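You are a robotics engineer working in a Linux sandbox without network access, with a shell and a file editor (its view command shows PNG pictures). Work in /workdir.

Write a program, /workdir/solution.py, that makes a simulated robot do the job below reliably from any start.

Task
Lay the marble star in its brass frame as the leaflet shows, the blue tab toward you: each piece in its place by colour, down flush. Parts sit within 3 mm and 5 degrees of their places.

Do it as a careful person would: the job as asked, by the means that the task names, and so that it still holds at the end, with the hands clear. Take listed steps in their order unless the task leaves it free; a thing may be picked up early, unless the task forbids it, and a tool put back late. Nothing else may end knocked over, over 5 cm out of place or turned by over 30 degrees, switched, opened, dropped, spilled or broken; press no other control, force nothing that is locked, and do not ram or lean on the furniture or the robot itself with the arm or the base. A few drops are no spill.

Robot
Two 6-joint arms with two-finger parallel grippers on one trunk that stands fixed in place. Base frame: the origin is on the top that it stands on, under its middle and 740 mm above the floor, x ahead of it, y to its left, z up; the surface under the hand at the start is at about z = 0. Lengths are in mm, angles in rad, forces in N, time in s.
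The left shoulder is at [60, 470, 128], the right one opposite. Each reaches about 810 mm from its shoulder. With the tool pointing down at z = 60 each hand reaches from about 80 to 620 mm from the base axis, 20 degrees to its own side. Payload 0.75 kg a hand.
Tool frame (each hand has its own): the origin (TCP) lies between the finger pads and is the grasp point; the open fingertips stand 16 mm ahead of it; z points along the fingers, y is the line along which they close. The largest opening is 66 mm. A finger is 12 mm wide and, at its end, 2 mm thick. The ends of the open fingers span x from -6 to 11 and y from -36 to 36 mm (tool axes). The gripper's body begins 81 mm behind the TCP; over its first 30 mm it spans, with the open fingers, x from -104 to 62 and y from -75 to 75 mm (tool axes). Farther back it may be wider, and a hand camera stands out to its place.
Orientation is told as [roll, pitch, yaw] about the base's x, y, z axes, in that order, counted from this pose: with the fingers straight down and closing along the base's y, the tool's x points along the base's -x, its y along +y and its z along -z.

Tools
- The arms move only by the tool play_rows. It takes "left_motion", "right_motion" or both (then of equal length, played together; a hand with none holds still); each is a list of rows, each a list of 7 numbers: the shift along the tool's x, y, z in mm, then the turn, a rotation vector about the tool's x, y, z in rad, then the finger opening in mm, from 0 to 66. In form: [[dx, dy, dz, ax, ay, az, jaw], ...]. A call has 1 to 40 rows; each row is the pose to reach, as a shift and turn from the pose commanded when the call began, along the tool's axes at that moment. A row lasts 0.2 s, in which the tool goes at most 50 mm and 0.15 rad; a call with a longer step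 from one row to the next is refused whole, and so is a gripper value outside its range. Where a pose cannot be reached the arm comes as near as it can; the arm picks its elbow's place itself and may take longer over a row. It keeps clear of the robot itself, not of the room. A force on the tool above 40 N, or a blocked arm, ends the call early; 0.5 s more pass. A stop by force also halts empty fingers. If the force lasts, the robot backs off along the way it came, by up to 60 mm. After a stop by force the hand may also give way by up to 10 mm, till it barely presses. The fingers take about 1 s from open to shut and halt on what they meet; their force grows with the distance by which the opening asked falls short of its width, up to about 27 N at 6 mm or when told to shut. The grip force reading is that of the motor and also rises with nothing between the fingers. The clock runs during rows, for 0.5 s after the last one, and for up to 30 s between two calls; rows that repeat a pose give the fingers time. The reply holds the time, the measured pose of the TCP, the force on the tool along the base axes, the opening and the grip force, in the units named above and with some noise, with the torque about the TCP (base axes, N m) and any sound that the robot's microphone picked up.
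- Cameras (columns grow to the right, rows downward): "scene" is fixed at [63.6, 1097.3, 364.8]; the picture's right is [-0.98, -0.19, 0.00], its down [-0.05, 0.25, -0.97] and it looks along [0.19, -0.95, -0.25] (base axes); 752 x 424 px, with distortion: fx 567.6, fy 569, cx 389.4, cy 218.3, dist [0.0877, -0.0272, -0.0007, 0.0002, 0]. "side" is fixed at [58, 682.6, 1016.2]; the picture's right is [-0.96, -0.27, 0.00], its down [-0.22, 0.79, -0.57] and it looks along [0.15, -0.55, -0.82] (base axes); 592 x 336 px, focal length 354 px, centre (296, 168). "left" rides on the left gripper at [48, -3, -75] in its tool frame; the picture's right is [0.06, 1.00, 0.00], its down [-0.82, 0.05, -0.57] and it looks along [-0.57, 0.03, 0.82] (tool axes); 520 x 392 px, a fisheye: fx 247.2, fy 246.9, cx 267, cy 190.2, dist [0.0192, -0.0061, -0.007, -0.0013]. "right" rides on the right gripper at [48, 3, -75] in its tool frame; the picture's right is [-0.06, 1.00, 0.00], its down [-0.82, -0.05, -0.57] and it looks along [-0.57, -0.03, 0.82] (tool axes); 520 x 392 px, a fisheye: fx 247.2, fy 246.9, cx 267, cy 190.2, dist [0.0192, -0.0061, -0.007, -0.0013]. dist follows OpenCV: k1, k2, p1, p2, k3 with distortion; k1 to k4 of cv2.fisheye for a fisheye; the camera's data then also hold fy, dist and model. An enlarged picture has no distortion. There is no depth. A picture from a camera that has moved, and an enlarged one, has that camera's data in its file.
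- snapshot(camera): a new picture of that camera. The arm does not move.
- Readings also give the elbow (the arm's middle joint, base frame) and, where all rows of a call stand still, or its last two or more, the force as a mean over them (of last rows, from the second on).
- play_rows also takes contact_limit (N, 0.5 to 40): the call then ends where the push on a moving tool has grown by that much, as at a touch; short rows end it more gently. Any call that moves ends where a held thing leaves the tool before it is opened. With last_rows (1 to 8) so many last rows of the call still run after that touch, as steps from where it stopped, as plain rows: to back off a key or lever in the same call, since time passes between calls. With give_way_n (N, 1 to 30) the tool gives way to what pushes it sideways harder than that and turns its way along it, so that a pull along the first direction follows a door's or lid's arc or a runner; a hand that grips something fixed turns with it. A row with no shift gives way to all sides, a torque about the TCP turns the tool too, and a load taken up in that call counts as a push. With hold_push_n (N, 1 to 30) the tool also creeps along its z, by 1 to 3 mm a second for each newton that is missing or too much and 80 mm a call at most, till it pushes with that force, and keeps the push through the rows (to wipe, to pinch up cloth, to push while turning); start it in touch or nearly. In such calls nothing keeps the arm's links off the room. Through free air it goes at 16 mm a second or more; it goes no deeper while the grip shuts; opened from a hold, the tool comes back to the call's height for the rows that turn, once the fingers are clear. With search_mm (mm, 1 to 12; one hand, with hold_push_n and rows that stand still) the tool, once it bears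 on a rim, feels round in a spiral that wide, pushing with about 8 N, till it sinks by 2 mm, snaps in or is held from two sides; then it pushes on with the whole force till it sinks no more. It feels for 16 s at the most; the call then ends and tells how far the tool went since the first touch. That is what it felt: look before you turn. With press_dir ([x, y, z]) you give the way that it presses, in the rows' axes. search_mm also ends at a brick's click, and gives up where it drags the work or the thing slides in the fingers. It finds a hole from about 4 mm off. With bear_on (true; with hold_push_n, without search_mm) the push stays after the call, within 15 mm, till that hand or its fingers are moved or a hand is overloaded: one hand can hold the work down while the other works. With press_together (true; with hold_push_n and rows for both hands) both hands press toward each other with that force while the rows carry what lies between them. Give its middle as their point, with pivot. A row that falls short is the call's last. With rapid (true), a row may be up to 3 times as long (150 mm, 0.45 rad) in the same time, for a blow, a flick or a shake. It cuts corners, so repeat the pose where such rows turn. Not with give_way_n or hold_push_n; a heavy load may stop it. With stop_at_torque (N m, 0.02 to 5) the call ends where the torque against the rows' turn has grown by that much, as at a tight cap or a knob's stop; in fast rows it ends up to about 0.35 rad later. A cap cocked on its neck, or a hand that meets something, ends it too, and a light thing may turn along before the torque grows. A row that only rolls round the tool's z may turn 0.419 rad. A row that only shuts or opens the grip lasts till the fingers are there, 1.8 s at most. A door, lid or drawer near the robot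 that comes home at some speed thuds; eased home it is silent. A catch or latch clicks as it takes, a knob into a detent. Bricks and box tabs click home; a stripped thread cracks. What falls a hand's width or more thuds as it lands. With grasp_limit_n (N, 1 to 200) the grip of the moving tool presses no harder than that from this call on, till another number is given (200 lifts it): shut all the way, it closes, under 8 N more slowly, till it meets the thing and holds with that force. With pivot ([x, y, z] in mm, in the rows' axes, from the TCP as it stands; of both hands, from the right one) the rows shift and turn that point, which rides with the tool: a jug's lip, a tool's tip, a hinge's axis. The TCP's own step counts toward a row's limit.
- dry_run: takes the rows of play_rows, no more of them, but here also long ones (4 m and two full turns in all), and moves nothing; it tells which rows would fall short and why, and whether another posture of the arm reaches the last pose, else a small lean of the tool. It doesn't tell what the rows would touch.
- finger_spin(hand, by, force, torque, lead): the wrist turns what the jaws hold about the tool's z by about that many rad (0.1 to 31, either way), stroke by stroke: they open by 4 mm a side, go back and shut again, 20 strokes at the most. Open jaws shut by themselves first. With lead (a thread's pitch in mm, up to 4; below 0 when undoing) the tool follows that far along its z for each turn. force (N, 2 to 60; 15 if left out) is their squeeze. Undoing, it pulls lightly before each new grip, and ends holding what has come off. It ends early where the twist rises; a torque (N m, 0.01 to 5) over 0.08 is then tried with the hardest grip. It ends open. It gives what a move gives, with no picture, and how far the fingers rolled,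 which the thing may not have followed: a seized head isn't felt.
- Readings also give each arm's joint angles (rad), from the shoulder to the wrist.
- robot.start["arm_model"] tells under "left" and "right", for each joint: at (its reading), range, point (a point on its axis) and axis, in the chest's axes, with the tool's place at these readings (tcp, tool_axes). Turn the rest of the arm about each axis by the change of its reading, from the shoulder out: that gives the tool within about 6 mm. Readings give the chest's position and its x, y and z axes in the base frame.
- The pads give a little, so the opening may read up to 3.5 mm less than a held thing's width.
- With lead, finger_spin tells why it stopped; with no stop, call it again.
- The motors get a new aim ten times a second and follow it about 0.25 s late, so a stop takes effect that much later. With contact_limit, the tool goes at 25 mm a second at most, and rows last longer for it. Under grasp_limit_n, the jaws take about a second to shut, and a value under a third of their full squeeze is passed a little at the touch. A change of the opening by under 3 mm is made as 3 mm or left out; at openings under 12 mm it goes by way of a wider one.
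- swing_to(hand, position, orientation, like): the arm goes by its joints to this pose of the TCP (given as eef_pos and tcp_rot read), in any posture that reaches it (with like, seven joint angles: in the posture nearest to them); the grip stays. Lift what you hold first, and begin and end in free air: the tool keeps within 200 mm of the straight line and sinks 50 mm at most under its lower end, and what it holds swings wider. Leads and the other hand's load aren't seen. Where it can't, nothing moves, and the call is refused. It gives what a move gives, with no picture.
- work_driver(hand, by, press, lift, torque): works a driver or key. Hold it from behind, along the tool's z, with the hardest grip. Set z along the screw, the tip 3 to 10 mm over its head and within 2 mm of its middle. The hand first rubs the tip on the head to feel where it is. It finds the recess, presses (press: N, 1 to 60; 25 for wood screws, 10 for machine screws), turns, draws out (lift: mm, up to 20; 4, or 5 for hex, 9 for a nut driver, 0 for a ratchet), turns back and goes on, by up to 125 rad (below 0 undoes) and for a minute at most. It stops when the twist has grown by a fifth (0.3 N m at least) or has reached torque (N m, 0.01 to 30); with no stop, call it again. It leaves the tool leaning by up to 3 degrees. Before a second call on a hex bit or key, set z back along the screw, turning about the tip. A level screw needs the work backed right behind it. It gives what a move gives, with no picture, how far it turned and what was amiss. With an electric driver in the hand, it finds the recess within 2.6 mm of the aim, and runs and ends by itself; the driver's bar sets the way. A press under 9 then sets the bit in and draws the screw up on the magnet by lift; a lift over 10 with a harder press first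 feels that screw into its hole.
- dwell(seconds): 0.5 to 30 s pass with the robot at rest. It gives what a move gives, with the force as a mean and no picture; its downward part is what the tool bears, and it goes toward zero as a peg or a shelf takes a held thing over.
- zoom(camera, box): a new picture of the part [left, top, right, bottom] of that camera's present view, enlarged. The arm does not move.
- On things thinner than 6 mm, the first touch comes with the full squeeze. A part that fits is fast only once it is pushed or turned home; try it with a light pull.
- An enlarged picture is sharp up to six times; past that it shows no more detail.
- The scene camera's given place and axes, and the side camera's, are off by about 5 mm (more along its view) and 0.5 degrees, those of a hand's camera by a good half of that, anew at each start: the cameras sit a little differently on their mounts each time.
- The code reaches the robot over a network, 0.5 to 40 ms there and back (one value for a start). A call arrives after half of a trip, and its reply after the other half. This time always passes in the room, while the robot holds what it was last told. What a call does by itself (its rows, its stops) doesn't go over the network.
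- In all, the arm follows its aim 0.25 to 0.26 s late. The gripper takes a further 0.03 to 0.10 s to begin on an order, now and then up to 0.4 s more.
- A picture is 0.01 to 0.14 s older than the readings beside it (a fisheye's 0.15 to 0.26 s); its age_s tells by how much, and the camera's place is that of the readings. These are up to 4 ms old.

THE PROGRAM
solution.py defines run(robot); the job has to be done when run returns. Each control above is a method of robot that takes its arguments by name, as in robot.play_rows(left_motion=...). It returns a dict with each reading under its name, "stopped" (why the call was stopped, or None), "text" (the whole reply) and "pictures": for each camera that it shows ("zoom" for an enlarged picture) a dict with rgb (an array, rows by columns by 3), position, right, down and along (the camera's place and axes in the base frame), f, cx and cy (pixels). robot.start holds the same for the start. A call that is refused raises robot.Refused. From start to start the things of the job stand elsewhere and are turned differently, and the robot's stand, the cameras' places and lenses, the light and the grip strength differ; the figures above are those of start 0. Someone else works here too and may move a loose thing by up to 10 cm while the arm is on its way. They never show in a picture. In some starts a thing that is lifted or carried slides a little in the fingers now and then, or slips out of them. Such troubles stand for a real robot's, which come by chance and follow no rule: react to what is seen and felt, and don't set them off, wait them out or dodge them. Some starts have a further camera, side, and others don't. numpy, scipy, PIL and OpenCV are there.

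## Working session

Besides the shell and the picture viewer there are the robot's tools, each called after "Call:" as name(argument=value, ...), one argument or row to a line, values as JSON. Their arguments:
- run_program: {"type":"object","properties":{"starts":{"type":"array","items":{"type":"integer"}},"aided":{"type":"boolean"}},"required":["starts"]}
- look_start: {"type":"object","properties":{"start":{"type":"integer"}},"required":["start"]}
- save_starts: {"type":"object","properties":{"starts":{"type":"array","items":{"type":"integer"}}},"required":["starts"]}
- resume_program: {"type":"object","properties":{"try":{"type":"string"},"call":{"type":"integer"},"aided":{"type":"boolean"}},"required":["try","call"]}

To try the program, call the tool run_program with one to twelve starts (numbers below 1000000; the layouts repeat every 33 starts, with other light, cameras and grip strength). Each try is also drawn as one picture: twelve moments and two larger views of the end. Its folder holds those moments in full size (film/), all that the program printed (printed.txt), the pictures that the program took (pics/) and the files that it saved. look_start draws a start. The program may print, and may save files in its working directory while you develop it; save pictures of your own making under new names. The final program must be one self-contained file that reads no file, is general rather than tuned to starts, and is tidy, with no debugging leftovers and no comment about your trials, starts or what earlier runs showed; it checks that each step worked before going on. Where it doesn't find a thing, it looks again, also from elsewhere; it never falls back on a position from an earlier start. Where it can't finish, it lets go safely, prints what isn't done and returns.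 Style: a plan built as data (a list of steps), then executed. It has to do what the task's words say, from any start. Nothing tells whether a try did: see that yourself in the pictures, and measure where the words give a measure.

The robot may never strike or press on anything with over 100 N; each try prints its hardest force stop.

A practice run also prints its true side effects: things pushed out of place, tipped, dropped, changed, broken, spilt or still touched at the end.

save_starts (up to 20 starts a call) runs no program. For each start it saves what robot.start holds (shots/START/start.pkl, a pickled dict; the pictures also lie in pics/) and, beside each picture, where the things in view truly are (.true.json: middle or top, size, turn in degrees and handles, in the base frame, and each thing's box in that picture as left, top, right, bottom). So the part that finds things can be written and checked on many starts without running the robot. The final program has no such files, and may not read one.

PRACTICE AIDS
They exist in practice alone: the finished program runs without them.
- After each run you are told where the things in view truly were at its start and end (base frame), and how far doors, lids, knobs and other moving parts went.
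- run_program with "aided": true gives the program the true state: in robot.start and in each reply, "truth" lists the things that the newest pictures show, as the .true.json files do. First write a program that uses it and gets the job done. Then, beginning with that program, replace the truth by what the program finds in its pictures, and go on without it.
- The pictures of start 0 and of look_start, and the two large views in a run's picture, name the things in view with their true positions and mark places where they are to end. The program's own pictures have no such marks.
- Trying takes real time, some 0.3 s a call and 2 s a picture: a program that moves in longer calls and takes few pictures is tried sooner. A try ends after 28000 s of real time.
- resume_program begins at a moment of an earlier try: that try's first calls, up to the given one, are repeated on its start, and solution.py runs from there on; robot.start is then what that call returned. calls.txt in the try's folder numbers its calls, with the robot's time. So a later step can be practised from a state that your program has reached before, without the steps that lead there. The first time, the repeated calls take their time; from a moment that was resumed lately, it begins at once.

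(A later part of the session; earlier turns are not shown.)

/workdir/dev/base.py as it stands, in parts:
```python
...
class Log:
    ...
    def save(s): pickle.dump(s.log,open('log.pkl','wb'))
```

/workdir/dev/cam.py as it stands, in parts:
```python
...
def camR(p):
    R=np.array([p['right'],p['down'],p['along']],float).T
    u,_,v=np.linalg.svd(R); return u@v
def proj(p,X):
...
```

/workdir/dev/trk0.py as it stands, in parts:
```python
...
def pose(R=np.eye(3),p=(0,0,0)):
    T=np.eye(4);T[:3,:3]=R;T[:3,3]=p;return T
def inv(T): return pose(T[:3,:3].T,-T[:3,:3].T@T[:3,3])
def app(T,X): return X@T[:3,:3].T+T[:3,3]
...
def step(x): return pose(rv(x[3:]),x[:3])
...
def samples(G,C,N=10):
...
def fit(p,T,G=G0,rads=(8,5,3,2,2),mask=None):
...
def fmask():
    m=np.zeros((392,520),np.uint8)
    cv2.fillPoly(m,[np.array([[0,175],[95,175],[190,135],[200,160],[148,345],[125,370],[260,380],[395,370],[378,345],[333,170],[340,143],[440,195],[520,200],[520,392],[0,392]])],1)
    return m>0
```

```bash
cd /workdir/dev; cat > a7.py <<'E'
from trk0 import *; import pickle, trk0
np.set_printoptions(suppress=True,linewidth=200,precision=3)
out0=pickle.load(open('fits2.pkl','rb'))
keys=['t','floor','top','win']
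for gam in (1,2.2):
  G={'s': 52.0, 't': 1.27, 'floor': -17.25, 'top': -3.3, 'win': .85, 'ch': 0.6}
  H=np.zeros((7,7));g=np.zeros(7); rs=[]
  for h,p,d,T,info in out0:
        p=dict(p); p['rgb']=(p['rgb']/180.)**gam*180+26*(gam>1)
        T,info=fit(p,T,G,rads=(2,2),mask=fmask())
        idx,m,n,C=info['idx'],info['m'],info['n'],info['C']
        def res(T,G): return ((proj(p,app(T,samples(G,C)[0][idx]))-m)*n).sum(1)
        r=res(T,G); Y=samples(G,C)[0][idx]
        J=np.stack([(((proj(p,app(T@step(np.eye(6)[k]*1e-4),Y))-m)*n).sum(1)-r)/1e-4 for k in range(6)],1)
        K=np.stack([(res(T,{**G,k:G[k]+1e-3})-r)/1e-3 for k in keys]+[(info['kind']==k)*1. for k in range(3)],1)
        w=np.sqrt(1/(1+(r/.4)**2)); J=J*w[:,None];K=K*w[:,None];r=r*w
        P=lambda A:A-J@np.linalg.lstsq(J,A,rcond=None)[0]
        K=P(K);r=P(r);H+=K.T@K;g+=K.T@r; rs.append(np.median(abs(info['r'])))
  print(gam,np.mean(rs),-np.linalg.solve(H[:4,:4],g[:4])+[G[k] for k in keys],-np.linalg.solve(H,g)+[*[G[k] for k in keys],0,0,0], np.sqrt(np.diag(np.linalg.inv(H)))*.3)
# strip width from zoom
log=pickle.load(open('../runs/006_start0/log.pkl','rb'))
Z=[d['pictures']['zoom'] for n,k,d in log[1:] if n=='zoom']
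S=[d['pictures']['left'] for n,k,d in log[1:] if n=='snapshot']
from PIL import Image
G={'s': 52.0, 't': 1.27, 'floor': -17.25, 'top': -3.3, 'win': .85, 'ch': 0.6}
p=S[0]; T,info=fit(p,out0[0][3]*0+inv(pose(camR(p),p['position']))@pose(camR(out0[0][1]),out0[0][1]['position'])@out0[0][3],G,rads=(14,10,8,5,3,2,2),mask=fmask())
print(np.median(abs(info['r'])),len(info['r']),inv(T)[:3,3])
ims=[]
for z,(x0,y0) in((Z[5],(25,-18)),(Z[4],(100,-18))):
    Tz=inv(pose(camR(z),z['position']))@pose(camR(p),p['position'])@T
    X,Y=np.meshgrid(x0+np.arange(600)*.06,y0+np.arange(600)*.06); uv=(proj(z,app(Tz,np.stack([X,Y,X*0-3],-1)))-.5).astype(np.float32)
    im=(255*(cv2.remap(z['rgb'],uv[...,0],uv[...,1],2)/255)**.7).astype(np.uint8)
    for k in range(36): cv2.line(im,(0,int(k/.06)),(12,int(k/.06)),(255,0,0)); cv2.line(im,(int(k/.06),0),(int(k/.06),12),(255,0,0))
    ims.append(im)
Image.fromarray(np.hstack(ims)).save('../view/z.png')
E
python3 a7.py
```

```text
1 0.14693180600127226 [  1.281 -17.227  -3.394   0.826] [  1.026 -17.754  -3.697   0.896   0.483  -0.115   0.125] [0.013 0.042 0.033 0.023 0.018 0.022 0.029]
2.2 0.27968724953533824 [  1.114 -18.641  -2.752   0.988] [  0.558 -18.806  -3.218   0.953   0.791   0.492  -0.05 ] [0.019 0.085 0.037 0.029 0.026 0.04  0.036]Traceback (most recent call last):
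  File "/workdir/dev/a7.py", line 23, in <module>
    S=[d['pictures']['left'] for n,k,d in log[1:] if n=='snapshot']
       ~~~~~~~~~~~~~^^^^^^^^
KeyError: 'left'
```

View /workdir/view/z.png

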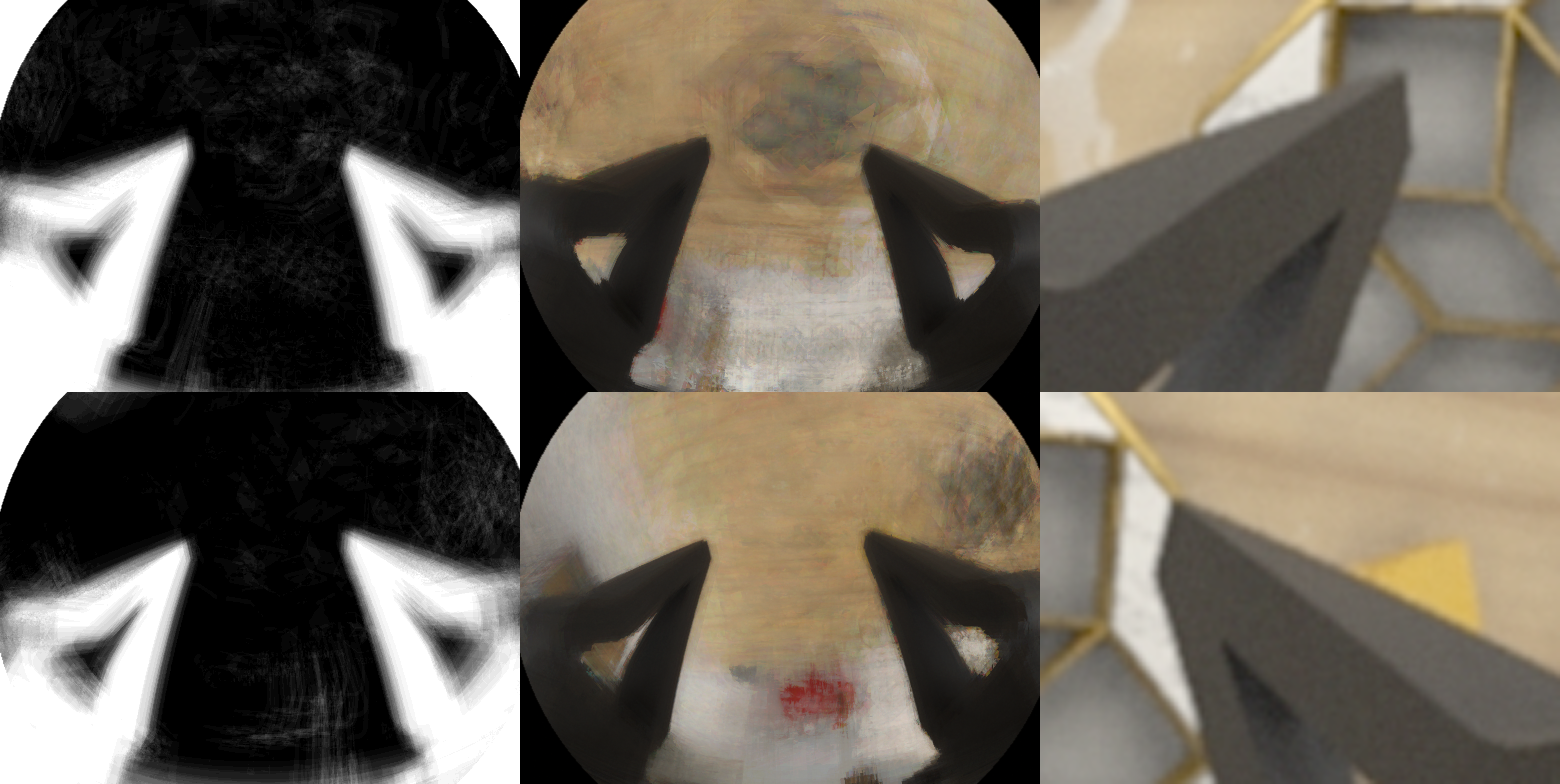

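```bash
cd /workdir/dev; sed -i "s/if n=='snapshot'\]/if n=='snapshot' and k['camera']=='left']/; s/for gam in (1,2.2):/for gam in ():/" a7.py; python3 a7.py
```

```text
0.24378608098646815 289 [ 16.488  11.502 123.295]
```

View /workdir/view/z.png

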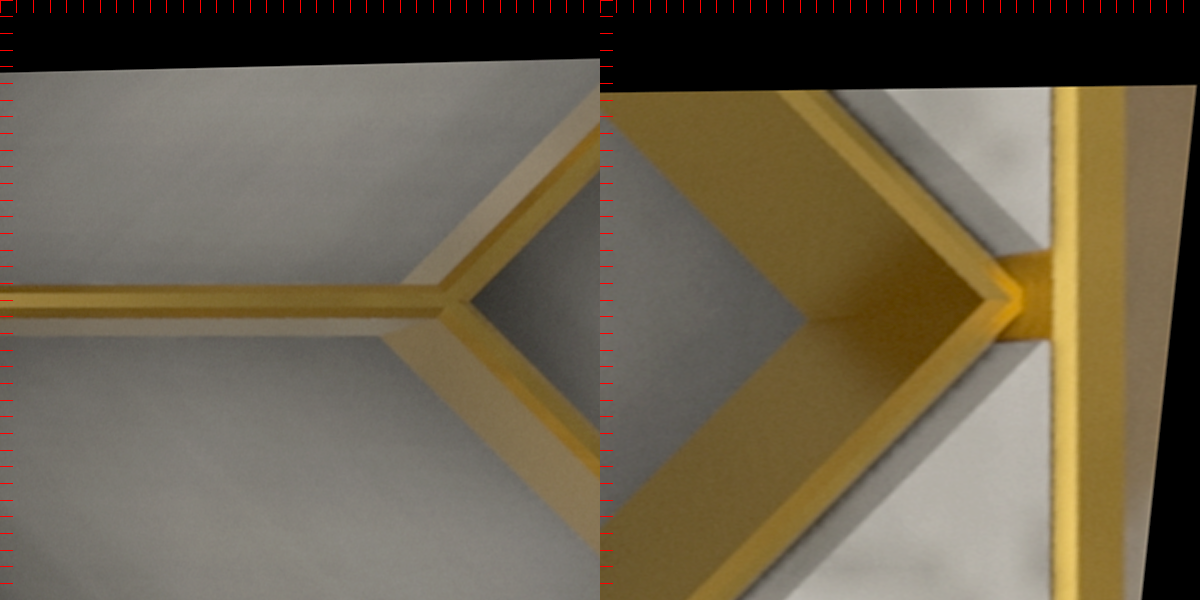

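```bash
mkdir -p /workdir/src; cd /workdir/src; cat > 1_geometry.py <<'E'
"""Lay the marble star in its brass frame as the leaflet shows.

The hand cameras find the frame, the leaflet and the pieces, and calibrate the arms against the frame.
The leaflet gives the plan, a list of steps; each step picks a piece, steers it into its pocket by eye
and checks that it lies flush. Lengths are in mm, angles in rad; poses are 4 x 4 matrices.
"""
from dataclasses import dataclass, field

import cv2
import numpy as np
from scipy.optimize import least_squares
from scipy.spatial.transform import Rotation

# ---------------------------------------------------------------- geometry

DOWN = np.diag([-1.0, 1.0, -1.0])      # tool axes with the fingers straight down
UP = np.array([0.0, 0.0, 1.0])


def pose(R=np.eye(3), p=(0, 0, 0)):
    T = np.eye(4)
    T[:3, :3], T[:3, 3] = R, p
    return T


def inverse(T):
    return pose(T[:3, :3].T, -T[:3, :3].T @ T[:3, 3])


def apply(T, X):
    return np.asarray(X) @ T[:3, :3].T + T[:3, 3]


def turn(w):
    return Rotation.from_rotvec(w).as_matrix()


def screw(x):
    """The pose given by a shift x[:3] and a rotation vector x[3:]."""
    return pose(turn(x[3:]), x[:3])


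def unscrew(T):
    return np.r_[T[:3, 3], Rotation.from_matrix(T[:3, :3]).as_rotvec()]


def flat(x, y, z, yaw=0.0):
    return pose(turn(UP * yaw), (x, y, z))


def raised(T, dz):
    return flat(0, 0, dz) @ T


def yaw_of(T):
    return np.arctan2(T[1, 0], T[0, 0])


def tilt_of(T):
    return np.arccos(min(1.0, abs(T[2, 2])))


def wrap(angle, period=2 * np.pi):
    return (angle + period / 2) % period - period / 2


def unit(v):
    return v / (np.linalg.norm(v, axis=-1, keepdims=True) + 1e-12)


def at_height(xy, z):
    return np.concatenate([xy, np.full(np.shape(xy)[:-1] + (1,), float(z))], -1)


def normals(polygon):
    """Outward normals of the sides of an anticlockwise convex polygon."""
    d = unit(np.roll(polygon, -1, 0) - polygon)
    return np.stack([d[:, 1], -d[:, 0]], 1)


def inset(polygon, margin):
    n = normals(polygon)
    m = np.roll(n, 1, 0)
    return polygon - margin * (n + m) / (1 + (n * m).sum(1, keepdims=True))


def depth_in(polygon, X):
    """How far points lie inside a convex polygon; below zero outside."""
    n = normals(polygon)
    return ((polygon * n).sum(1) - np.asarray(X)[..., :2] @ n.T).min(-1)


def rhombus(side, angle):
    a, b = side * np.cos(angle / 2), side * np.sin(angle / 2)
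    return np.array([[a, 0], [0, b], [-a, 0], [0, -b]])


# ---------------------------------------------------------------- the things of the job

SIDE = 52.0             # side of every cell of the frame, between the middles of its strips
THICK = 18.0            # thickness of a piece
BEVEL = 0.6
STRIP_HALF = 1.0
STRIP_TOP = -4.0        # below the flush level, which is the frame's z = 0
FLUSH_Z = 29.0          # flush level above the table
FRAME_RADIUS = 142.0


@dataclass(eq=False)
class Shape:
    """A piece's outline about the middle of its top face."""
    name: str
    cell: np.ndarray
    period: float

    def __post_init__(self):
        self.outline = inset(self.cell, 1.5)
        self.width = 2 * float(depth_in(self.outline, np.zeros(2)))
        self.corners = np.r_[at_height(self.outline, 0), at_height(self.outline, -THICK)]


DIAMOND = Shape("diamond", rhombus(SIDE, np.pi / 4), np.pi)
SQUARE = Shape("square", rhombus(SIDE, np.pi / 2), np.pi / 2)
SHAPES = {"green": DIAMOND, "black": DIAMOND, "yellow": SQUARE, "red": SQUARE}


@dataclass(eq=False)
class Cell:
    """A cell of the frame; the frame's x points away from the blue tab."""
    shape: Shape
    radius: float
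    bearing: float
    twist: float = 0.0

    def __post_init__(self):
        self.pose = flat(0, 0, 0, self.bearing) @ flat(self.radius, 0, 0, self.twist)
        self.polygon = apply(self.pose, at_height(self.shape.cell, 0))[:, :2]


EIGHTH = np.pi / 4
POCKETS = ([Cell(DIAMOND, SIDE * np.cos(EIGHTH / 2), (k + 0.5) * EIGHTH) for k in range(8)]
           + [Cell(SQUARE, SIDE * (1 + np.sqrt(0.5)), k * EIGHTH) for k in range(8)])
BORDER = [Cell(DIAMOND, SIDE * (2 * np.cos(EIGHTH / 2) + np.sin(EIGHTH / 2)), (k + 0.5) * EIGHTH, np.pi / 2)
          for k in range(8)]


E
cat > 2_vision.py <<'E'
# ---------------------------------------------------------------- pictures and edge fitting

TIP_Z = 16.0            # fingertips ahead of the TCP
PAD_X = 3.0             # middle of the fingertips along the tool's x
OPEN = 66.0


class View:
    """A picture of a hand's fisheye camera, with the place from which it is believed to be taken."""

    def __init__(self, picture, camera, gains):
        self.picture, self.camera, self.gains = picture, camera, gains
        self.rgb = (picture["rgb"] * gains).astype(np.float32)
        self.focal = np.array([picture["f"], picture.get("fy", picture["f"])])
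        self.centre = np.array([picture["cx"], picture["cy"]]) - 0.5
        self.hidden = np.ones(self.rgb.shape[:2], np.uint8)
        self.hidden[2:-2, 2:-2] = 0
        v, u = np.indices(self.hidden.shape)
        self.hidden[np.hypot(u - self.centre[0], v - self.centre[1]) > 1.03 * self.focal[0]] = 1

    def pixels(self, X):
        x, y, z = np.moveaxis(apply(inverse(self.camera), X), -1, 0)
        r = np.hypot(x, y) + 1e-9
        angle = np.minimum(np.arctan2(r, z), 1.5)
        bent = angle * np.polyval([*self.picture["dist"][::-1], 1.0], angle ** 2)
        return np.stack([x, y], -1) * (bent / r)[..., None] * self.focal + self.centre

    def colours(self, uv):
        return sample(self.rgb, uv)

    def shows(self, uv):
        return sample(self.hidden, uv, cv2.INTER_NEAREST, 1) == 0

    def mask(self, corners, grow=0):
        """The pixels covered by the convex body with these corners."""
        mixed = corners[:, None] + (corners[None] - corners[:, None]) * np.array([0.25, 0.5])[:, None, None, None]
        hull = cv2.convexHull(self.pixels(mixed.reshape(-1, 3)).astype(np.float32))
        mask = cv2.fillConvexPoly(np.zeros_like(self.hidden), np.round(hull * 8).astype(np.int32), 1, shift=3)
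        if grow:
            disc = cv2.getStructuringElement(cv2.MORPH_ELLIPSE, (2 * abs(grow) + 1,) * 2)
            mask = cv2.dilate(mask, disc) if grow > 0 else cv2.erode(mask, disc)
        return mask

    def hide_fingers(self, tool, gap):
        for side in (1, -1):
            y = gap / 2
            finger = [[9.5, y, 16], [-2, y, 16], [9.5, y + 2, 16], [-17, y, -75], [21, y + 20, -22],
                      [22, y + 52, -33], [20, 130, -55], [-17, 130, -75]]
            self.hidden |= self.mask(apply(tool, np.array(finger) * [1, side, 1]), 3)
        self.hidden[int(0.89 * len(self.hidden)):] = 1


def sample(image, uv, method=cv2.INTER_LINEAR, outside=0):
    """The image's values at an array of pixel positions."""
    grid = np.asarray(uv, np.float32).reshape(-1, 2)
    padded = np.zeros((len(grid) // 1024 + 1, 1024, 2), np.float32)
    padded.reshape(-1, 2)[:len(grid)] = grid
    values = cv2.remap(image, padded, None, method, borderValue=outside)
    return values.reshape(-1, *image.shape[2:])[:len(grid)].reshape(np.shape(uv)[:-1] + image.shape[2:])


@dataclass
class Edges:
    """Points on a model's visible edges, in the model's axes."""
    points: np.ndarray
    along: np.ndarray
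    outward: np.ndarray
    kind: np.ndarray

    def __getitem__(self, keep):
        return Edges(self.points[keep], self.along[keep], self.outward[keep], self.kind[keep])

    @staticmethod
    def line(a, b, outward, kind, count, margin):
        points = a + (b - a) * np.linspace(margin, 1 - margin, count)[:, None]
        return Edges(points, np.tile(unit(b - a), (count, 1)), np.tile(outward, (count, 1)), np.full(count, kind))

    @staticmethod
    def join(parts):
        return Edges(*(np.concatenate(column) for column in zip(*(vars(part).values() for part in parts))))


@dataclass
class Fit:
    pose: np.ndarray
    support: float = 0.0        # share of the visible edge points that lie on edges of the picture
    count: int = 0              # number of those points
    information: np.ndarray = None


def match_edges(view, T, edges, radius, feature):
    """Search across each edge point for the sharpest drop of feature(colour profiles, kinds)."""
    world = apply(T, edges.points)
    uv = view.pixels(world)
    along = unit(view.pixels(world + 0.1 * edges.along @ T[:3, :3].T) - uv)
    across = along[:, ::-1] * [1, -1]
    across *= np.sign(((view.pixels(world + 0.1 * edges.outward @ T[:3, :3].T) - uv) * across).sum(1))[:, None]
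    offsets = np.arange(-radius - 1.5, radius + 1.6, 0.5)
    lines = uv[:, None] + offsets[:, None] * across[:, None]
    profiles = np.mean([view.colours(lines + k * along[:, None]) for k in (-1.5, 0, 1.5)], 0)
    values = feature(profiles, edges.kind)
    drop, offsets = values[:, :-4] - values[:, 4:], offsets[2:-2]
    before, here, after = drop[:, :-2], drop[:, 1:-1], drop[:, 2:]
    usable = view.shows(lines[:, 3:-3])
    score = here * ((here >= before) & (here >= after) & usable) * np.exp(-0.5 * (offsets[1:-1] / radius) ** 2)
    rows, best = np.arange(len(uv)), score.argmax(1)
    a, b, c = before[rows, best], here[rows, best], after[rows, best]
    shift = offsets[best + 1] + 0.25 * (a - c) / np.minimum(a - 2 * b + c, -1e-6)
    visible = view.shows(uv)
    return uv + across * np.clip(shift, -radius, radius)[:, None], across, visible, visible & (score[rows, best] > 5)


def fit_pose(view, T, model, feature, radii, prior, sigmas):
    """Move pose T till the edges model(T) lie on the picture's, held near the prior pose by the sigmas.

    Blur shifts each kind of edge by a fraction of a pixel; these shifts are fitted along with the pose.
    """
    fit = Fit(T)
    for radius in radii:
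        edges = model(T)
        found, across, visible, matched = match_edges(view, T, edges, radius, feature)
        if matched.sum() < 8:
            return Fit(T)
        edges, found, across = edges[matched], found[matched], across[matched]
        kinds = (edges.kind[:, None] == np.unique(edges.kind)).astype(float)
        stiffness = np.r_[1 / np.asarray(sigmas, float), np.full(kinds.shape[1], 1 / 0.3)] ** 2
        blur = np.zeros(kinds.shape[1])

        def miss(T):
            return ((view.pixels(apply(T, edges.points)) - found) * across).sum(1) + kinds @ blur

        for _ in range(4):
            r = miss(T)
            J = np.c_[np.stack([(miss(T @ screw(d)) - r) / 1e-4 for d in 1e-4 * np.eye(6)], 1), kinds]
            weight = 1 / (1 + (r / (0.25 * radius)) ** 2) / (0.4 * radius) ** 2
            H = J.T @ (J * weight[:, None])
            gradient = J.T @ (r * weight) + stiffness * np.r_[unscrew(inverse(prior) @ T), blur]
            change = -np.linalg.solve(H + np.diag(stiffness), gradient)
            T, blur = T @ screw(change[:6]), blur + change[6:]
        count = int((abs(miss(T)) < 0.9).sum())
        information = H[:6, :6] - H[:6, 6:] @ np.linalg.solve(H[6:, 6:] + np.diag(stiffness[6:]), H[6:, :6])
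        fit = Fit(T, count / visible.sum(), count, information)
    return fit


def darkness(profiles, kinds):
    return -profiles.mean(-1)


def fit_fingers(view, tool, gap):
    """The tool's pose as the outlines of its fingertips show it."""
    parts = []
    for side in (1, -1):
        near, far, root, back = np.array([[8.7, 0, 16], [-1.8, 0, 16], [-9.4, 0, -30], [17.3, 10.6, -20]])
        for a, b, outward, count in ((near, far, [0, -1, 0], 6), (far, root, [-0.3, -1, 0], 16),
                                     (near, back, [1, 0, 0], 16)):
            a, b = ((v + [0, gap / 2, 0]) * [1, side, 1] for v in (a, b))
            parts.append(Edges.line(a, b, np.array(outward) * [1.0, side, 1], 0, count, 1 / count))
    edges = Edges.join(parts)
    lens = inverse(tool) @ view.camera
    edges = Edges(apply(inverse(lens), edges.points), edges.along @ lens[:3, :3], edges.outward @ lens[:3, :3],
                  edges.kind)
    fit = fit_pose(view, view.camera, lambda T: edges, darkness, (14, 10, 6, 4, 2, 2), view.camera,
                   [2, 2, 4, 0.005, 0.005, 0.005])
    fit.pose = fit.pose @ inverse(lens)
    return fit


# ---------------------------------------------------------------- seeing the frame

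# Mixes of red, green and blue that are higher inside an edge than outside, by the kind of edge.
EDGE_KINDS = {"strip top": (1, 0, -1), "strip foot": (1, 0, -1), "white": (0, 0, 1),
              "green": (-1.3, 1, 0.5), "black": (-1, -0.3, 0.7), "red": (0.7, -1.5, 0.8), "yellow": (0.6, 0.6, -0.5)}
KIND = {name: number for number, name in enumerate(EDGE_KINDS)}


def frame_feature(profiles, kinds):
    return (profiles * np.array(list(EDGE_KINDS.values()))[kinds][:, None]).sum(-1)


def frame_edges(eye, laid, count=9):
    """The frame's edges that show from the point eye; laid maps the filled pockets to their colours."""
    solids = [(inset(cell.polygon, 0.9), "white") for cell in BORDER]
    solids += [(inset(cell.polygon, 1.7), colour) for cell, colour in laid.items()]

    def sight_line(X, z):
        return X + (eye - X) * ((z - X[:, 2:]) / (eye[2] - X[:, 2:]))

    walls, tops = [], []
    for cell in POCKETS:
        if cell in laid:
            continue
        hole = inset(cell.polygon, STRIP_HALF)
        for a, b, n in zip(hole, np.roll(hole, -1, 0), at_height(normals(hole), 0)):
            slope = (eye[:2] - a) @ n[:2] / eye[2]
            if 0 < slope < 1.1:
                z, other, kind = STRIP_TOP - 0.3, -THICK, "strip top"
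            elif slope < -0.3:
                z, other, kind = -THICK + 0.1, STRIP_TOP, "strip foot"
            else:
                continue
            line = Edges.line(at_height(a, z), at_height(b, z), -n, KIND[kind], count, 0.1)
            walls.append(line[depth_in(hole, sight_line(line.points, other) - 2 * n) > 1.5])
    if walls:
        walls = Edges.join(walls)
        above = sight_line(walls.points, 0)
        tops.append(walls[np.max([depth_in(solid, above) for solid, _ in solids], 0) < -0.7])
    for solid, colour in solids:
        for a, b, n in zip(solid, np.roll(solid, -1, 0), at_height(normals(solid), 0)):
            if (eye[:2] - a) @ n[:2] < 0.1 * eye[2]:
                tops.append(Edges.line(at_height(a, 0), at_height(b, 0), n, KIND[colour],
                                       count if colour == "white" else count // 2, 0.15))
    return Edges.join(tops)


def fit_frame(view, guess, laid, radii=(6, 4, 2, 2), sigmas=(4, 4, 3, 0.02, 0.02, 0.02)):
    def model(T):
        return frame_edges((inverse(T) @ view.camera)[:3, 3], laid)

    return fit_pose(view, guess, model, frame_feature, radii, guess, sigmas)


class TopView:
    """A picture laid out on the level z, on a grid of the table."""
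    STEP = 2.0

    def __init__(self, view, z, low=(-60, -720), high=(800, 720)):
        self.low = np.array(low, float)
        axes = [np.arange(a, b, self.STEP) for a, b in zip(low, high)]
        self.points = at_height(np.stack(np.meshgrid(*axes, indexing="ij"), -1), z)
        uv = view.pixels(self.points)
        self.rgb = view.colours(uv)
        self.steepness = unit(view.camera[:3, 3] - self.points)[..., 2]
        self.seen = view.shows(uv) & (self.steepness > 0.5)

    @classmethod
    def stencil(cls, polygons, yaw, reach):
        """The cells of a square patch of the grid that lie in the polygons, turned about its middle."""
        axis = np.arange(-int(reach / cls.STEP), int(reach / cls.STEP) + 1) * cls.STEP
        grid = np.stack(np.meshgrid(axis, axis, indexing="ij"), -1) @ turn(UP * yaw)[:2, :2]
        return np.any([depth_in(polygon, grid) > 0 for polygon in polygons], 0).astype(np.float32)

    @staticmethod
    def mean(values, stencil):
        return cv2.filter2D(values.astype(np.float32), -1, stencil / stencil.sum(), borderType=cv2.BORDER_CONSTANT)


def find_frame(view):
    """Look for the ring of white marble round the grey pockets anywhere on the table."""
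    top = TopView(view, FLUSH_Z)
    blue = top.rgb[..., 2] / np.median(top.rgb[top.seen][:, 2])
    light = np.clip(blue - 1, -0.5, 0.6) * top.seen
    border = [cell.polygon for cell in BORDER]
    rest = [cell.polygon for cell in POCKETS]
    best = []
    for yaw in np.linspace(-EIGHTH / 2, EIGHTH / 2, 10, endpoint=False):
        score = top.mean(light, top.stencil(border, yaw, 150)) - top.mean(light, top.stencil(rest, yaw, 150))
        best.append((score.max(), flat(*top.points.reshape(-1, 3)[score.argmax()], yaw)))
    guess = max(best, key=lambda entry: entry[0])[1]
    fit = fit_frame(view, guess, {}, (8, 6, 5, 4, 3, 2, 2), (15, 15, 15, 0.08, 0.08, 0.08))
    tab = at_height(np.stack(np.meshgrid(np.linspace(-152, -138, 5), np.linspace(-18, 18, 9)), -1), -15)

    def blueness(T):
        uv = view.pixels(apply(T, tab))
        return np.mean(view.shows(uv) & (view.colours(uv) @ [-1.3, 0, 1] > 10))

    fit.pose = max((fit.pose @ flat(0, 0, 0, k * EIGHTH) for k in range(8)), key=blueness)
    return fit if fit.support > 0.6 and fit.count > 150 and blueness(fit.pose) > 0.15 else None


def white_balance(view, frame):
    """Gains that bring the frame's white marble to a neutral 200."""
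    spots = np.concatenate([at_height(inset(cell.polygon, m), 0) for cell in BORDER for m in (6, 9, 12, 15)])
    uv = view.pixels(apply(frame, spots))
    return view.gains * 200 / np.median(view.colours(uv)[view.shows(uv)], 0)


E
cat > 4_arm.py <<'E'
# ---------------------------------------------------------------- the arms

JOINTS = [0, 1, 3, 4, 5, 6]             # the readings hold a seventh joint that does not move
FRICTION = np.array([4.0, 15.0, 8.0, 6.0, 7.0, 5.0]) * 1e-3     # half the dead band of each joint
SAG = np.array([0.0, 2.7, 1.6, 1.0, 1.0, 0.0]) * 1e-3           # rad per N m of gravity
MAX_REACH = 597.0                       # shoulder to wrist, with the elbow still a little bent


class Chain:
    """An arm's kinematics, from the robot's own model of it."""

    def __init__(self, start, hand):
        model, chest = start["arm_model"][hand], np.array(start["chest position"])
        self.home = np.array(model["at"])[JOINTS]
        self.limits = np.array(model["range"])[JOINTS]
        self.pivots = np.array(model["point"])[JOINTS] + chest
        self.axes = unit(np.array(model["axis"])[JOINTS])
        self.tool = pose(Rotation.from_matrix(np.array(model["tool_axes"]).T).as_matrix(), model["tcp"] + chest)
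        self.shoulder = self.pivots[1]
        self.wrist = apply(inverse(self.tool), self.pivots[4])

    def links(self, q):
        """The tool's pose, and each joint's axis and pivot."""
        T, axes, pivots = np.eye(4), np.empty((6, 3)), np.empty((6, 3))
        for j, R in enumerate(turn(self.axes * (q - self.home)[:, None])):
            axes[j], pivots[j] = T[:3, :3] @ self.axes[j], apply(T, self.pivots[j])
            T = T @ pose(R, self.pivots[j] - R @ self.pivots[j])
        return T @ self.tool, axes, pivots

    def forward(self, q):
        return self.links(q)[0]

    def linearised(self, q, goal):
        """The tool's Jacobian and its way to the goal."""
        T, axes, pivots = self.links(q)
        way = np.r_[goal[:3, 3] - T[:3, 3], unscrew(goal @ inverse(T))[3:]]
        return np.r_[np.cross(axes, T[:3, 3] - pivots).T, axes.T], way

    def solve(self, goal, q):
        for _ in range(40):
            change = np.linalg.lstsq(*self.linearised(q, goal), rcond=None)[0]
            q = q + change * min(1.0, 0.25 / (abs(change).max() + 1e-12))
            if abs(change).max() < 1e-5:
                return q
        return None

    def posture(self, goal):
        """Elbow-up joint angles for a tool that points downward, or None if it is out of reach."""
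        out = apply(goal, self.wrist) - self.shoulder
        if not 135 < np.linalg.norm(out) < MAX_REACH + 4:
            return None
        bearing = np.arctan2(out[1], out[0])
        bend = 2 * np.arccos(np.linalg.norm(out) / 606)
        lift = np.pi / 2 - np.arctan2(out[2], np.hypot(*out[:2])) - bend / 2 - 0.197
        roll = wrap(yaw_of(goal @ pose(DOWN)) - bearing)
        return self.solve(goal, np.array([bearing * self.axes[0, 2], lift, bend + 0.197, 0,
                                          np.pi - lift - bend - 0.197, roll * np.sign(self.axes[5, 2])]))

    def allows(self, q, margin=0.06):
        return q is not None and bool(np.all((q > self.limits[:, 0] + margin) & (q < self.limits[:, 1] - margin)))

    def gravity(self, q, load=0.0):
        """The torque of gravity about each joint in N m, with a load in kg."""
        T, axes, pivots = self.links(q)
        torque = np.zeros(6)
        for mass, centre, carriers in ((0.8, (pivots[1] + pivots[2]) / 2, 2), (0.9, pivots[3], 4),
                                       (0.9, apply(T, [0, 0, -120]), 6), (load, T[:3, 3], 6)):
            torque[:carriers] -= 9.81e-3 * mass * np.cross(axes, centre - pivots)[:carriers, 2]
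        return torque


class Stopped(Exception):
    """A move ended early."""


class Arm:
    """One arm. Its poses are those of the real tool: the readings, corrected by the calibration."""

    def __init__(self, robot, hand):
        self.robot, self.hand = robot, hand
        self.chain = Chain(robot.start, hand)
        self.reply = robot.start
        self.offsets, self.flex = np.zeros(6), np.zeros(6)
        self.drift = np.zeros(6)
        self.gains = np.ones(3)
        self.load = 0.0
        self.jaw = OPEN
        self.read_mount = inverse(self.read_pose()) @ picture_pose(robot.start["pictures"][hand])
        self.mount = self.read_mount
        self.command = None
        self.q = self.read_joints()

    def read(self, name):
        return np.array(self.reply[f"{self.hand}_{name}"])

    def read_pose(self):
        return pose(Rotation.from_euler("xyz", self.read("tcp_rot")).as_matrix() @ DOWN, self.read("eef_pos"))

    def read_joints(self):
        """The joint angles that best agree with both their coarse readings and the tool's finer one."""
        q = self.read("joint angles")[JOINTS]
        J, way = self.chain.linearised(q, self.read_pose())
        weight = np.array([10, 10, 10, 1500, 1500, 1500])
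        return q + np.linalg.lstsq(np.r_[J * weight[:, None], 1500 * np.eye(6)], np.r_[way * weight, np.zeros(6)],
                                   rcond=None)[0]

    @property
    def gap(self):
        return float(self.read("finger_gap"))

    @property
    def tool(self):
        return self.tool_at(self.q)

    def hidden_bend(self, q):
        return self.offsets + self.flex * self.chain.gravity(q, self.load)

    def tool_at(self, q):
        return self.chain.forward(q + self.hidden_bend(q))

    def joints_for(self, tool):
        q = self.chain.posture(tool)
        return None if q is None else q - self.hidden_bend(q - self.offsets)

    def reaches(self, tool):
        return (np.linalg.norm(apply(tool, self.chain.wrist) - self.chain.shoulder) < MAX_REACH
                and self.chain.allows(self.joints_for(tool)))

    def aim_for(self, q):
        """The command that brings the joints to q, apart from friction."""
        return q - SAG * self.chain.gravity(q, self.load) - self.drift

    def look(self):
        picture = self.robot.snapshot(camera=self.hand)["pictures"][self.hand]
        view = View(picture, self.tool @ self.mount, self.gains)
        view.hide_fingers(self.tool, self.gap)
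        return view

    def note(self, reply):
        self.reply = reply
        self.q = self.read_joints()

    def take_command(self, lift=0.0):
        """Give the arm a known command, near where it stands."""
        aim = self.chain.forward(self.aim_for(self.q))
        self.command = raised(aim, lift)
        angles = Rotation.from_matrix(self.command[:3, :3] @ DOWN).as_euler("xyz")
        self.note(self.robot.swing_to(hand=self.hand, position=self.command[:3, 3].tolist(),
                                      orientation=angles.tolist(), like=self.read("joint angles").tolist()))

    def play(self, aims, **options):
        """Command the joint angles one after the other, a row each."""
        poses = [self.chain.forward(q) for q in aims]
        while poses:
            rows = []
            for T in poses[:40]:
                row = unscrew(inverse(self.command) @ T)
                if np.linalg.norm(row[3:]) > 2.5:
                    break
                rows.append([*row.tolist(), float(self.jaw)])
            self.note(self.robot.play_rows(**{self.hand + "_motion": rows}, **options))
            self.command, poses = poses[len(rows) - 1], poses[len(rows):]
            if self.reply["stopped"]:
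                reason = self.reply["stopped"]
                self.take_command(lift=8)
                raise Stopped(reason)

    def between(self, a, b, stride=30.0):
        """Joint angles along the tool's straight way from a to b, with the wrist rolling evenly."""
        A, B = self.chain.forward(a), self.chain.forward(b)
        wrists = [apply(T, self.chain.wrist) - self.chain.shoulder for T in (A, B)]
        bearings = [np.arctan2(w[1], w[0]) for w in wrists]
        count = int(np.ceil(max(np.linalg.norm(B[:3, 3] - A[:3, 3]) / stride, abs(b - a).max() / 0.12, 1)))
        return [a + (b - a) * k / count for k in range(1, count + 1)]

    def move(self, *tools, stride=30.0):
        """Go through the poses in joint space, leading each joint by its friction."""
        here = self.chain.solve(self.command, self.q)
        aims, last = [], self.q
        for tool in tools:
            q = self.joints_for(tool)
            aim = self.aim_for(q) + 0.8 * FRICTION * np.clip((q - last) / 0.01, -1, 1)
            aims += self.between(aims[-1] if aims else here, aim, stride)
            last = q
        self.play(aims + aims[-1:])

    def settle(self, tool, rows=24):
        """Come to rest at a pose close by: a dying tremble of the command cancels the joints' friction."""
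        q = self.joints_for(tool)
        start, aim = self.aim_for(self.q), self.aim_for(q)
        k = np.arange(rows)[:, None]
        tremble = FRICTION * (1.35 - 0.95 * k / rows) * (-1.0) ** (k // 2)
        self.play([*(start + (aim - start) * np.minimum(1, (k + 1) / (0.4 * rows)) + tremble), aim, aim])
        self.drift += 0.4 * np.clip(self.q - q, -0.01, 0.01)

    def grip(self, jaw):
        self.jaw = jaw
        self.play([self.chain.solve(self.command, self.q)] * 2)


def picture_pose(picture):
    axes = np.array([picture["right"], picture["down"], picture["along"]]).T
    return pose(Rotation.from_matrix(axes).as_matrix(), picture["position"])


E
cd ../dev; cat > logger.py <<'E'


# ---- dev only
import pickle as _pk, time as _time, traceback as _tb
class _Logger:
    def __init__(s, robot):
        s._r=robot; s.start=robot.start; s.Refused=robot.Refused
        s.log=[('start',{},s._pack(robot.start))]; s.t0=_time.time()
    def _pack(s,r,pics=True):
        d={k:v for k,v in r.items() if k!='pictures'}
        d['pictures']={c:{**p,'rgb':cv2.imencode('.png',np.array(p['rgb']))[1]} for c,p in r.get('pictures',{}).items()} if pics else {}
        return d
    def __getattr__(s,name):
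        def f(**k):
            try: r=getattr(s._r,name)(**k)
            except s.Refused as e:
                s.log.append((name,k,{'refused':str(e)})); print('REFUSED',name,e); raise
            s.log.append((name,k,s._pack(r,name in('snapshot','zoom')))); return r
        return f
_run=run
def run(robot):
    L=_Logger(robot)
    try: _run(L)
    finally:
        _pk.dump(L.log,open('log.pkl','wb')); print('wall %.0f s'%(_time.time()-L.t0))
E
cat > collect.py <<'E'
def run(robot):
    arms=[Arm(robot,h) for h in('left','right')]; meta=[]
    def tp(x,y,z,yaw=0,pitch=0): return pose(turn(UP*yaw)@turn([0,pitch,0])@DOWN,(x,y,z))
    def shot(a,tag):
        v=a.look(); meta.append((a.hand,tag,len(robot.log)-1,a.q.copy(),a.chain.solve(a.command,a.q))); return v
    for a,s in zip(arms,(1,-1)):
        a.take_command(); a.move(tp(300,470*s,280))
    for a,s in zip(arms,(1,-1)):
        for x,y in((510,400),(350,400),(200,300)):
            a.move(tp(x,y*s,280)); shot(a,'survey')
        a.move(tp(300,60*s,220,0,0.35)); f=find_frame(shot(a,'frame'))
        print(a.hand,f and (f.support,f.count,unscrew(f.pose).round(3)))
        c=f.pose[:3,3] if f else [320,0,0]
        a.move(tp(c[0]-20,c[1]+40*s,200,0,-0.35)); shot(a,'leaflet')
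        for dx,dy,z,yaw,pit in((0,40,130,-1.9,0),(-60,0,90,-0.5,0),(0,70,80,0.9,0),(30,90,100,-1.2,0),(-70,-30,140,0.3,0.15)):
            T=tp(c[0]+dx,c[1]+dy*s,z,yaw*s,pit)
            while not a.reaches(T): T=flat(-5,10*s,0)@T
            a.move(T); a.settle(T); shot(a,'calib')
        a.move(tp(300,200*s,200))
        if 'truth' in robot.start:
            ps=sorted([t for t in robot.start['truth'] if t['centre'][1]*s>120],key=lambda t:np.hypot(t['centre'][0]-60,t['centre'][1]-470*s))
            ps=[t for t in ps if a.reaches(tp(*t['centre'][:2],110,0)) and (t['centre'][0]<430 or t['centre'][1]*s>400)]
            for t in (ps[0],ps[len(ps)//2],ps[-1]):
                T=tp(*t['centre'][:2],80,np.random.default_rng(len(meta)).uniform(-1,1)*.7)
                if not a.reaches(T): continue
                a.move(raised(a.tool,30),raised(T,30),T); a.settle(T); shot(a,'piece')
        a.move(raised(a.tool,40),tp(300,470*s,280))
    import pickle; pickle.dump(meta,open('meta.pkl','wb'))
E
cd ..; cat src/*.py dev/collect.py dev/logger.py > solution.py; python3 -c "
import solution as S, pickle, numpy as np
np.set_printoptions(suppress=True,precision=3)
st=pickle.load(open('shots/0/start.pkl','rb'))
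class R: start=st
for h in('left','right'):
    a=S.Arm(R,h); print(a.q,a.joints_for(a.tool), a.chain.gravity(a.q))
    for T in (S.pose(S.DOWN,(330,80,70)),S.pose(S.turn(S.UP*2)@S.DOWN,(150,330*(1 if h=='left' else -1),30))): print(a.joints_for(T), a.reaches(T), a.chain.gravity(a.joints_for(T)) if a.reaches(T) else '')
    v=S.View(st['pictures'][h],a.tool@a.mount,np.ones(3)); f=S.fit_fingers(v,a.tool,66); print(f.support,f.count,S.unscrew(S.inverse(a.mount)@S.inverse(f.pose)@v.camera))
log=pickle.load(open('runs/005_start0/log.pkl','rb'))
ims=[]
import time,cv2
for n,k,d in log:
    if n=='snapshot':
        p=d['pictures']['left']; a=S.Arm(R,'left'); v=S.View(p,S.picture_pose(p),np.ones(3)); v.hide_fingers(v.camera@S.inverse(a.mount),66); t=time.time()
        f=S.find_frame(v); print(f and (f.support,f.count,S.unscrew(f.pose),S.white_balance(v,f.pose)),time.time()-t)
        im=p['rgb'].copy(); im[v.hidden>0,0]+=60; ims.append(im)
cv2.imwrite('view/z.png',np.hstack(ims[:3])[...,::-1])
"
```

```text
[-0.002 -0.065  1.731  0.002  1.491 -0.005] [-0.002 -0.065  1.731  0.002  1.491 -0.005] [ 0.     5.243  4.384 -0.001 -0.01  -0.   ]
[0.965 0.477 1.425 0.001 1.24  0.964] True [ 0.     8.291  4.174 -0.001  0.    -0.   ]
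[ 1.    -0.388  2.683  0.     0.846  2.999] False 
1.0 76 [ 0.819 -0.802 -6.061  0.005 -0.002 -0.004]
[ 0.648 -0.088  1.309 -0.002  1.936  0.644] [ 0.648 -0.088  1.309 -0.002  1.936  0.644] [ 0.     4.848  4.135  0.002 -0.012  0.   ]
None False 
[ 1.    -0.388  2.683 -0.001  0.847 -1.   ] True [ 0.     2.047  3.306  0.001  0.    -0.   ]
0.9868421052631579 75 [-0.492  0.719 -1.077  0.     0.003  0.005]
(np.float64(0.9939759036144579), 495, array([357.688,  67.706,  26.82 ,   0.011,  -0.032,  -0.031]), array([1.008, 1.037, 1.103])) 0.6652283668518066
None 0.6518197059631348
(np.float64(0.9915014164305949), 350, array([352.03 ,  66.742,  21.771,   0.009,  -0.038,  -0.027]), array([1.056, 1.084, 1.149])) 0.6309897899627686
None 0.6182477474212646
None 0.621131420135498
```

View /workdir/view/z.png

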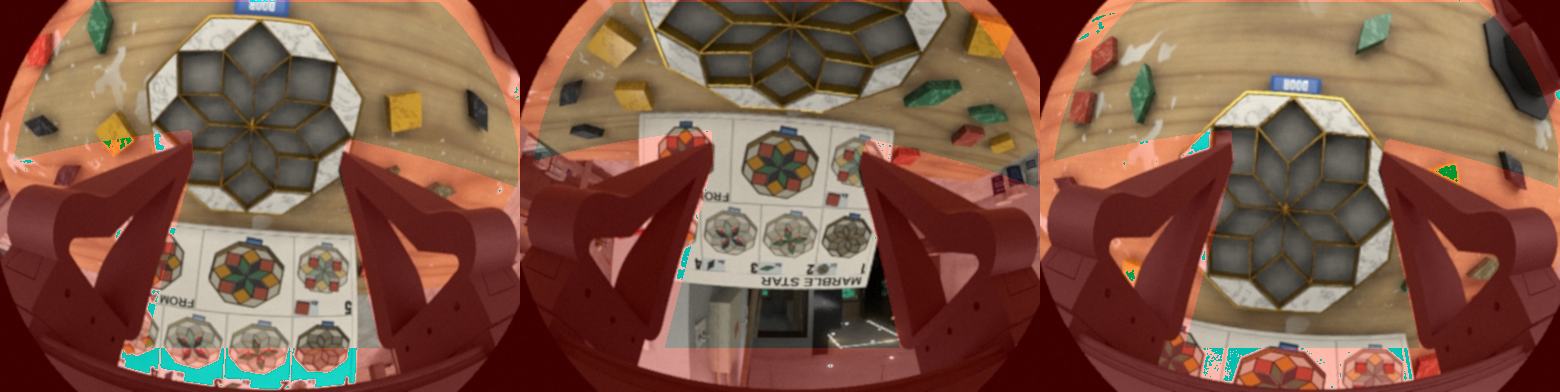

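```bash
cd /workdir; python3 - <<'E'
import re
s=open('src/4_arm.py').read()
a=s.index('    def between(self'); b=s.index('    def settle(self')
s=s[:a]+'''    def line(self, start, goal, stride=30.0):
        """Tool poses along the straight way to the goal, with the wrist rolling evenly inside its range."""
        def bearing(p):
            return np.arctan2(*(p - self.chain.shoulder)[1::-1])

        def split(T):
            axis = np.cross(-UP, T[:3, 2])
            lean = unit(axis) * tilt_of(T)
            return np.r_[T[:3, 3], lean, wrap(yaw_of(turn(-lean) @ T[:3, :3] @ DOWN) - bearing(T[:3, 3]))]

        a, b = split(start), split(goal)
        count = max(1, int(np.ceil(np.linalg.norm(b[:3] - a[:3]) / stride)))
        while True:
            way = [pose(turn(x[3:6]) @ turn(UP * (bearing(x[:3]) + x[6])) @ DOWN, x[:3])
                   for x in np.linspace(a, b, count + 1)]
            if max(np.linalg.norm(unscrew(inverse(A) @ B)[3:]) for A, B in zip(way, way[1:])) < 0.11:
                return way[1:]
            count += 1 + count // 4

    def move(self, *tools, stride=30.0):
        """Go through the poses in straight lines, leading each joint by its friction."""
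        way = [self.tool]
        for tool in tools:
            way += self.line(way[-1], tool, stride)
        q, lead, aims = self.q, np.zeros(6), []
        for tool in way[1:]:
            last, q = q, self.joints_for(tool)
            if q is None:
                q = last
            lead = np.clip(lead + 2 * (q - last), -0.8 * FRICTION, 0.8 * FRICTION)
            aims.append(self.aim_for(q) + lead)
        self.play(aims + aims[-1:])

'''+s[b:]
s=s.replace('''        poses = [self.chain.forward(q) for q in aims]
        while poses:''','''        poses = []
        for q in aims:
            last = poses[-1] if poses else self.command
            way = unscrew(inverse(last) @ self.chain.forward(q))
            parts = int(max(np.linalg.norm(way[:3]) / 48, np.linalg.norm(way[3:]) / 0.145)) + 1
            poses += [last @ screw(way * (k + 1) / parts) for k in range(parts)]
        while poses:''')
open('src/4_arm.py','w').write(s)
s=open('src/2_vision.py').read()
s=s.replace('''            finger = [[9.5, y, 16], [-2, y, 16], [9.5, y + 2, 16], [-17, y, -75], [21, y + 20, -22],
                      [22, y + 52, -33], [20, 130, -55], [-17, 130, -75]]
            self.hidden |= self.mask(apply(tool, np.array(finger) * [1, side, 1]), 3)
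''','''            blade = [[9, y, 16], [-2, y, 16], [9, y + 1, 16], [-17, y, -75], [20, y + 14, -28], [-17, y + 30, -75]]
            knuckle = [[17, y + 10, -20], [24, y + 36, -30], [24, 130, -50], [-17, 130, -75], [-17, y + 10, -75]]
            for part in (blade, knuckle):
                self.hidden |= self.mask(apply(tool, np.array(part) * [1, side, 1]), 3)
''')
open('src/2_vision.py','w').write(s)
E
cat src/*.py dev/collect.py dev/logger.py > solution.py
```

```text
(no output)
```

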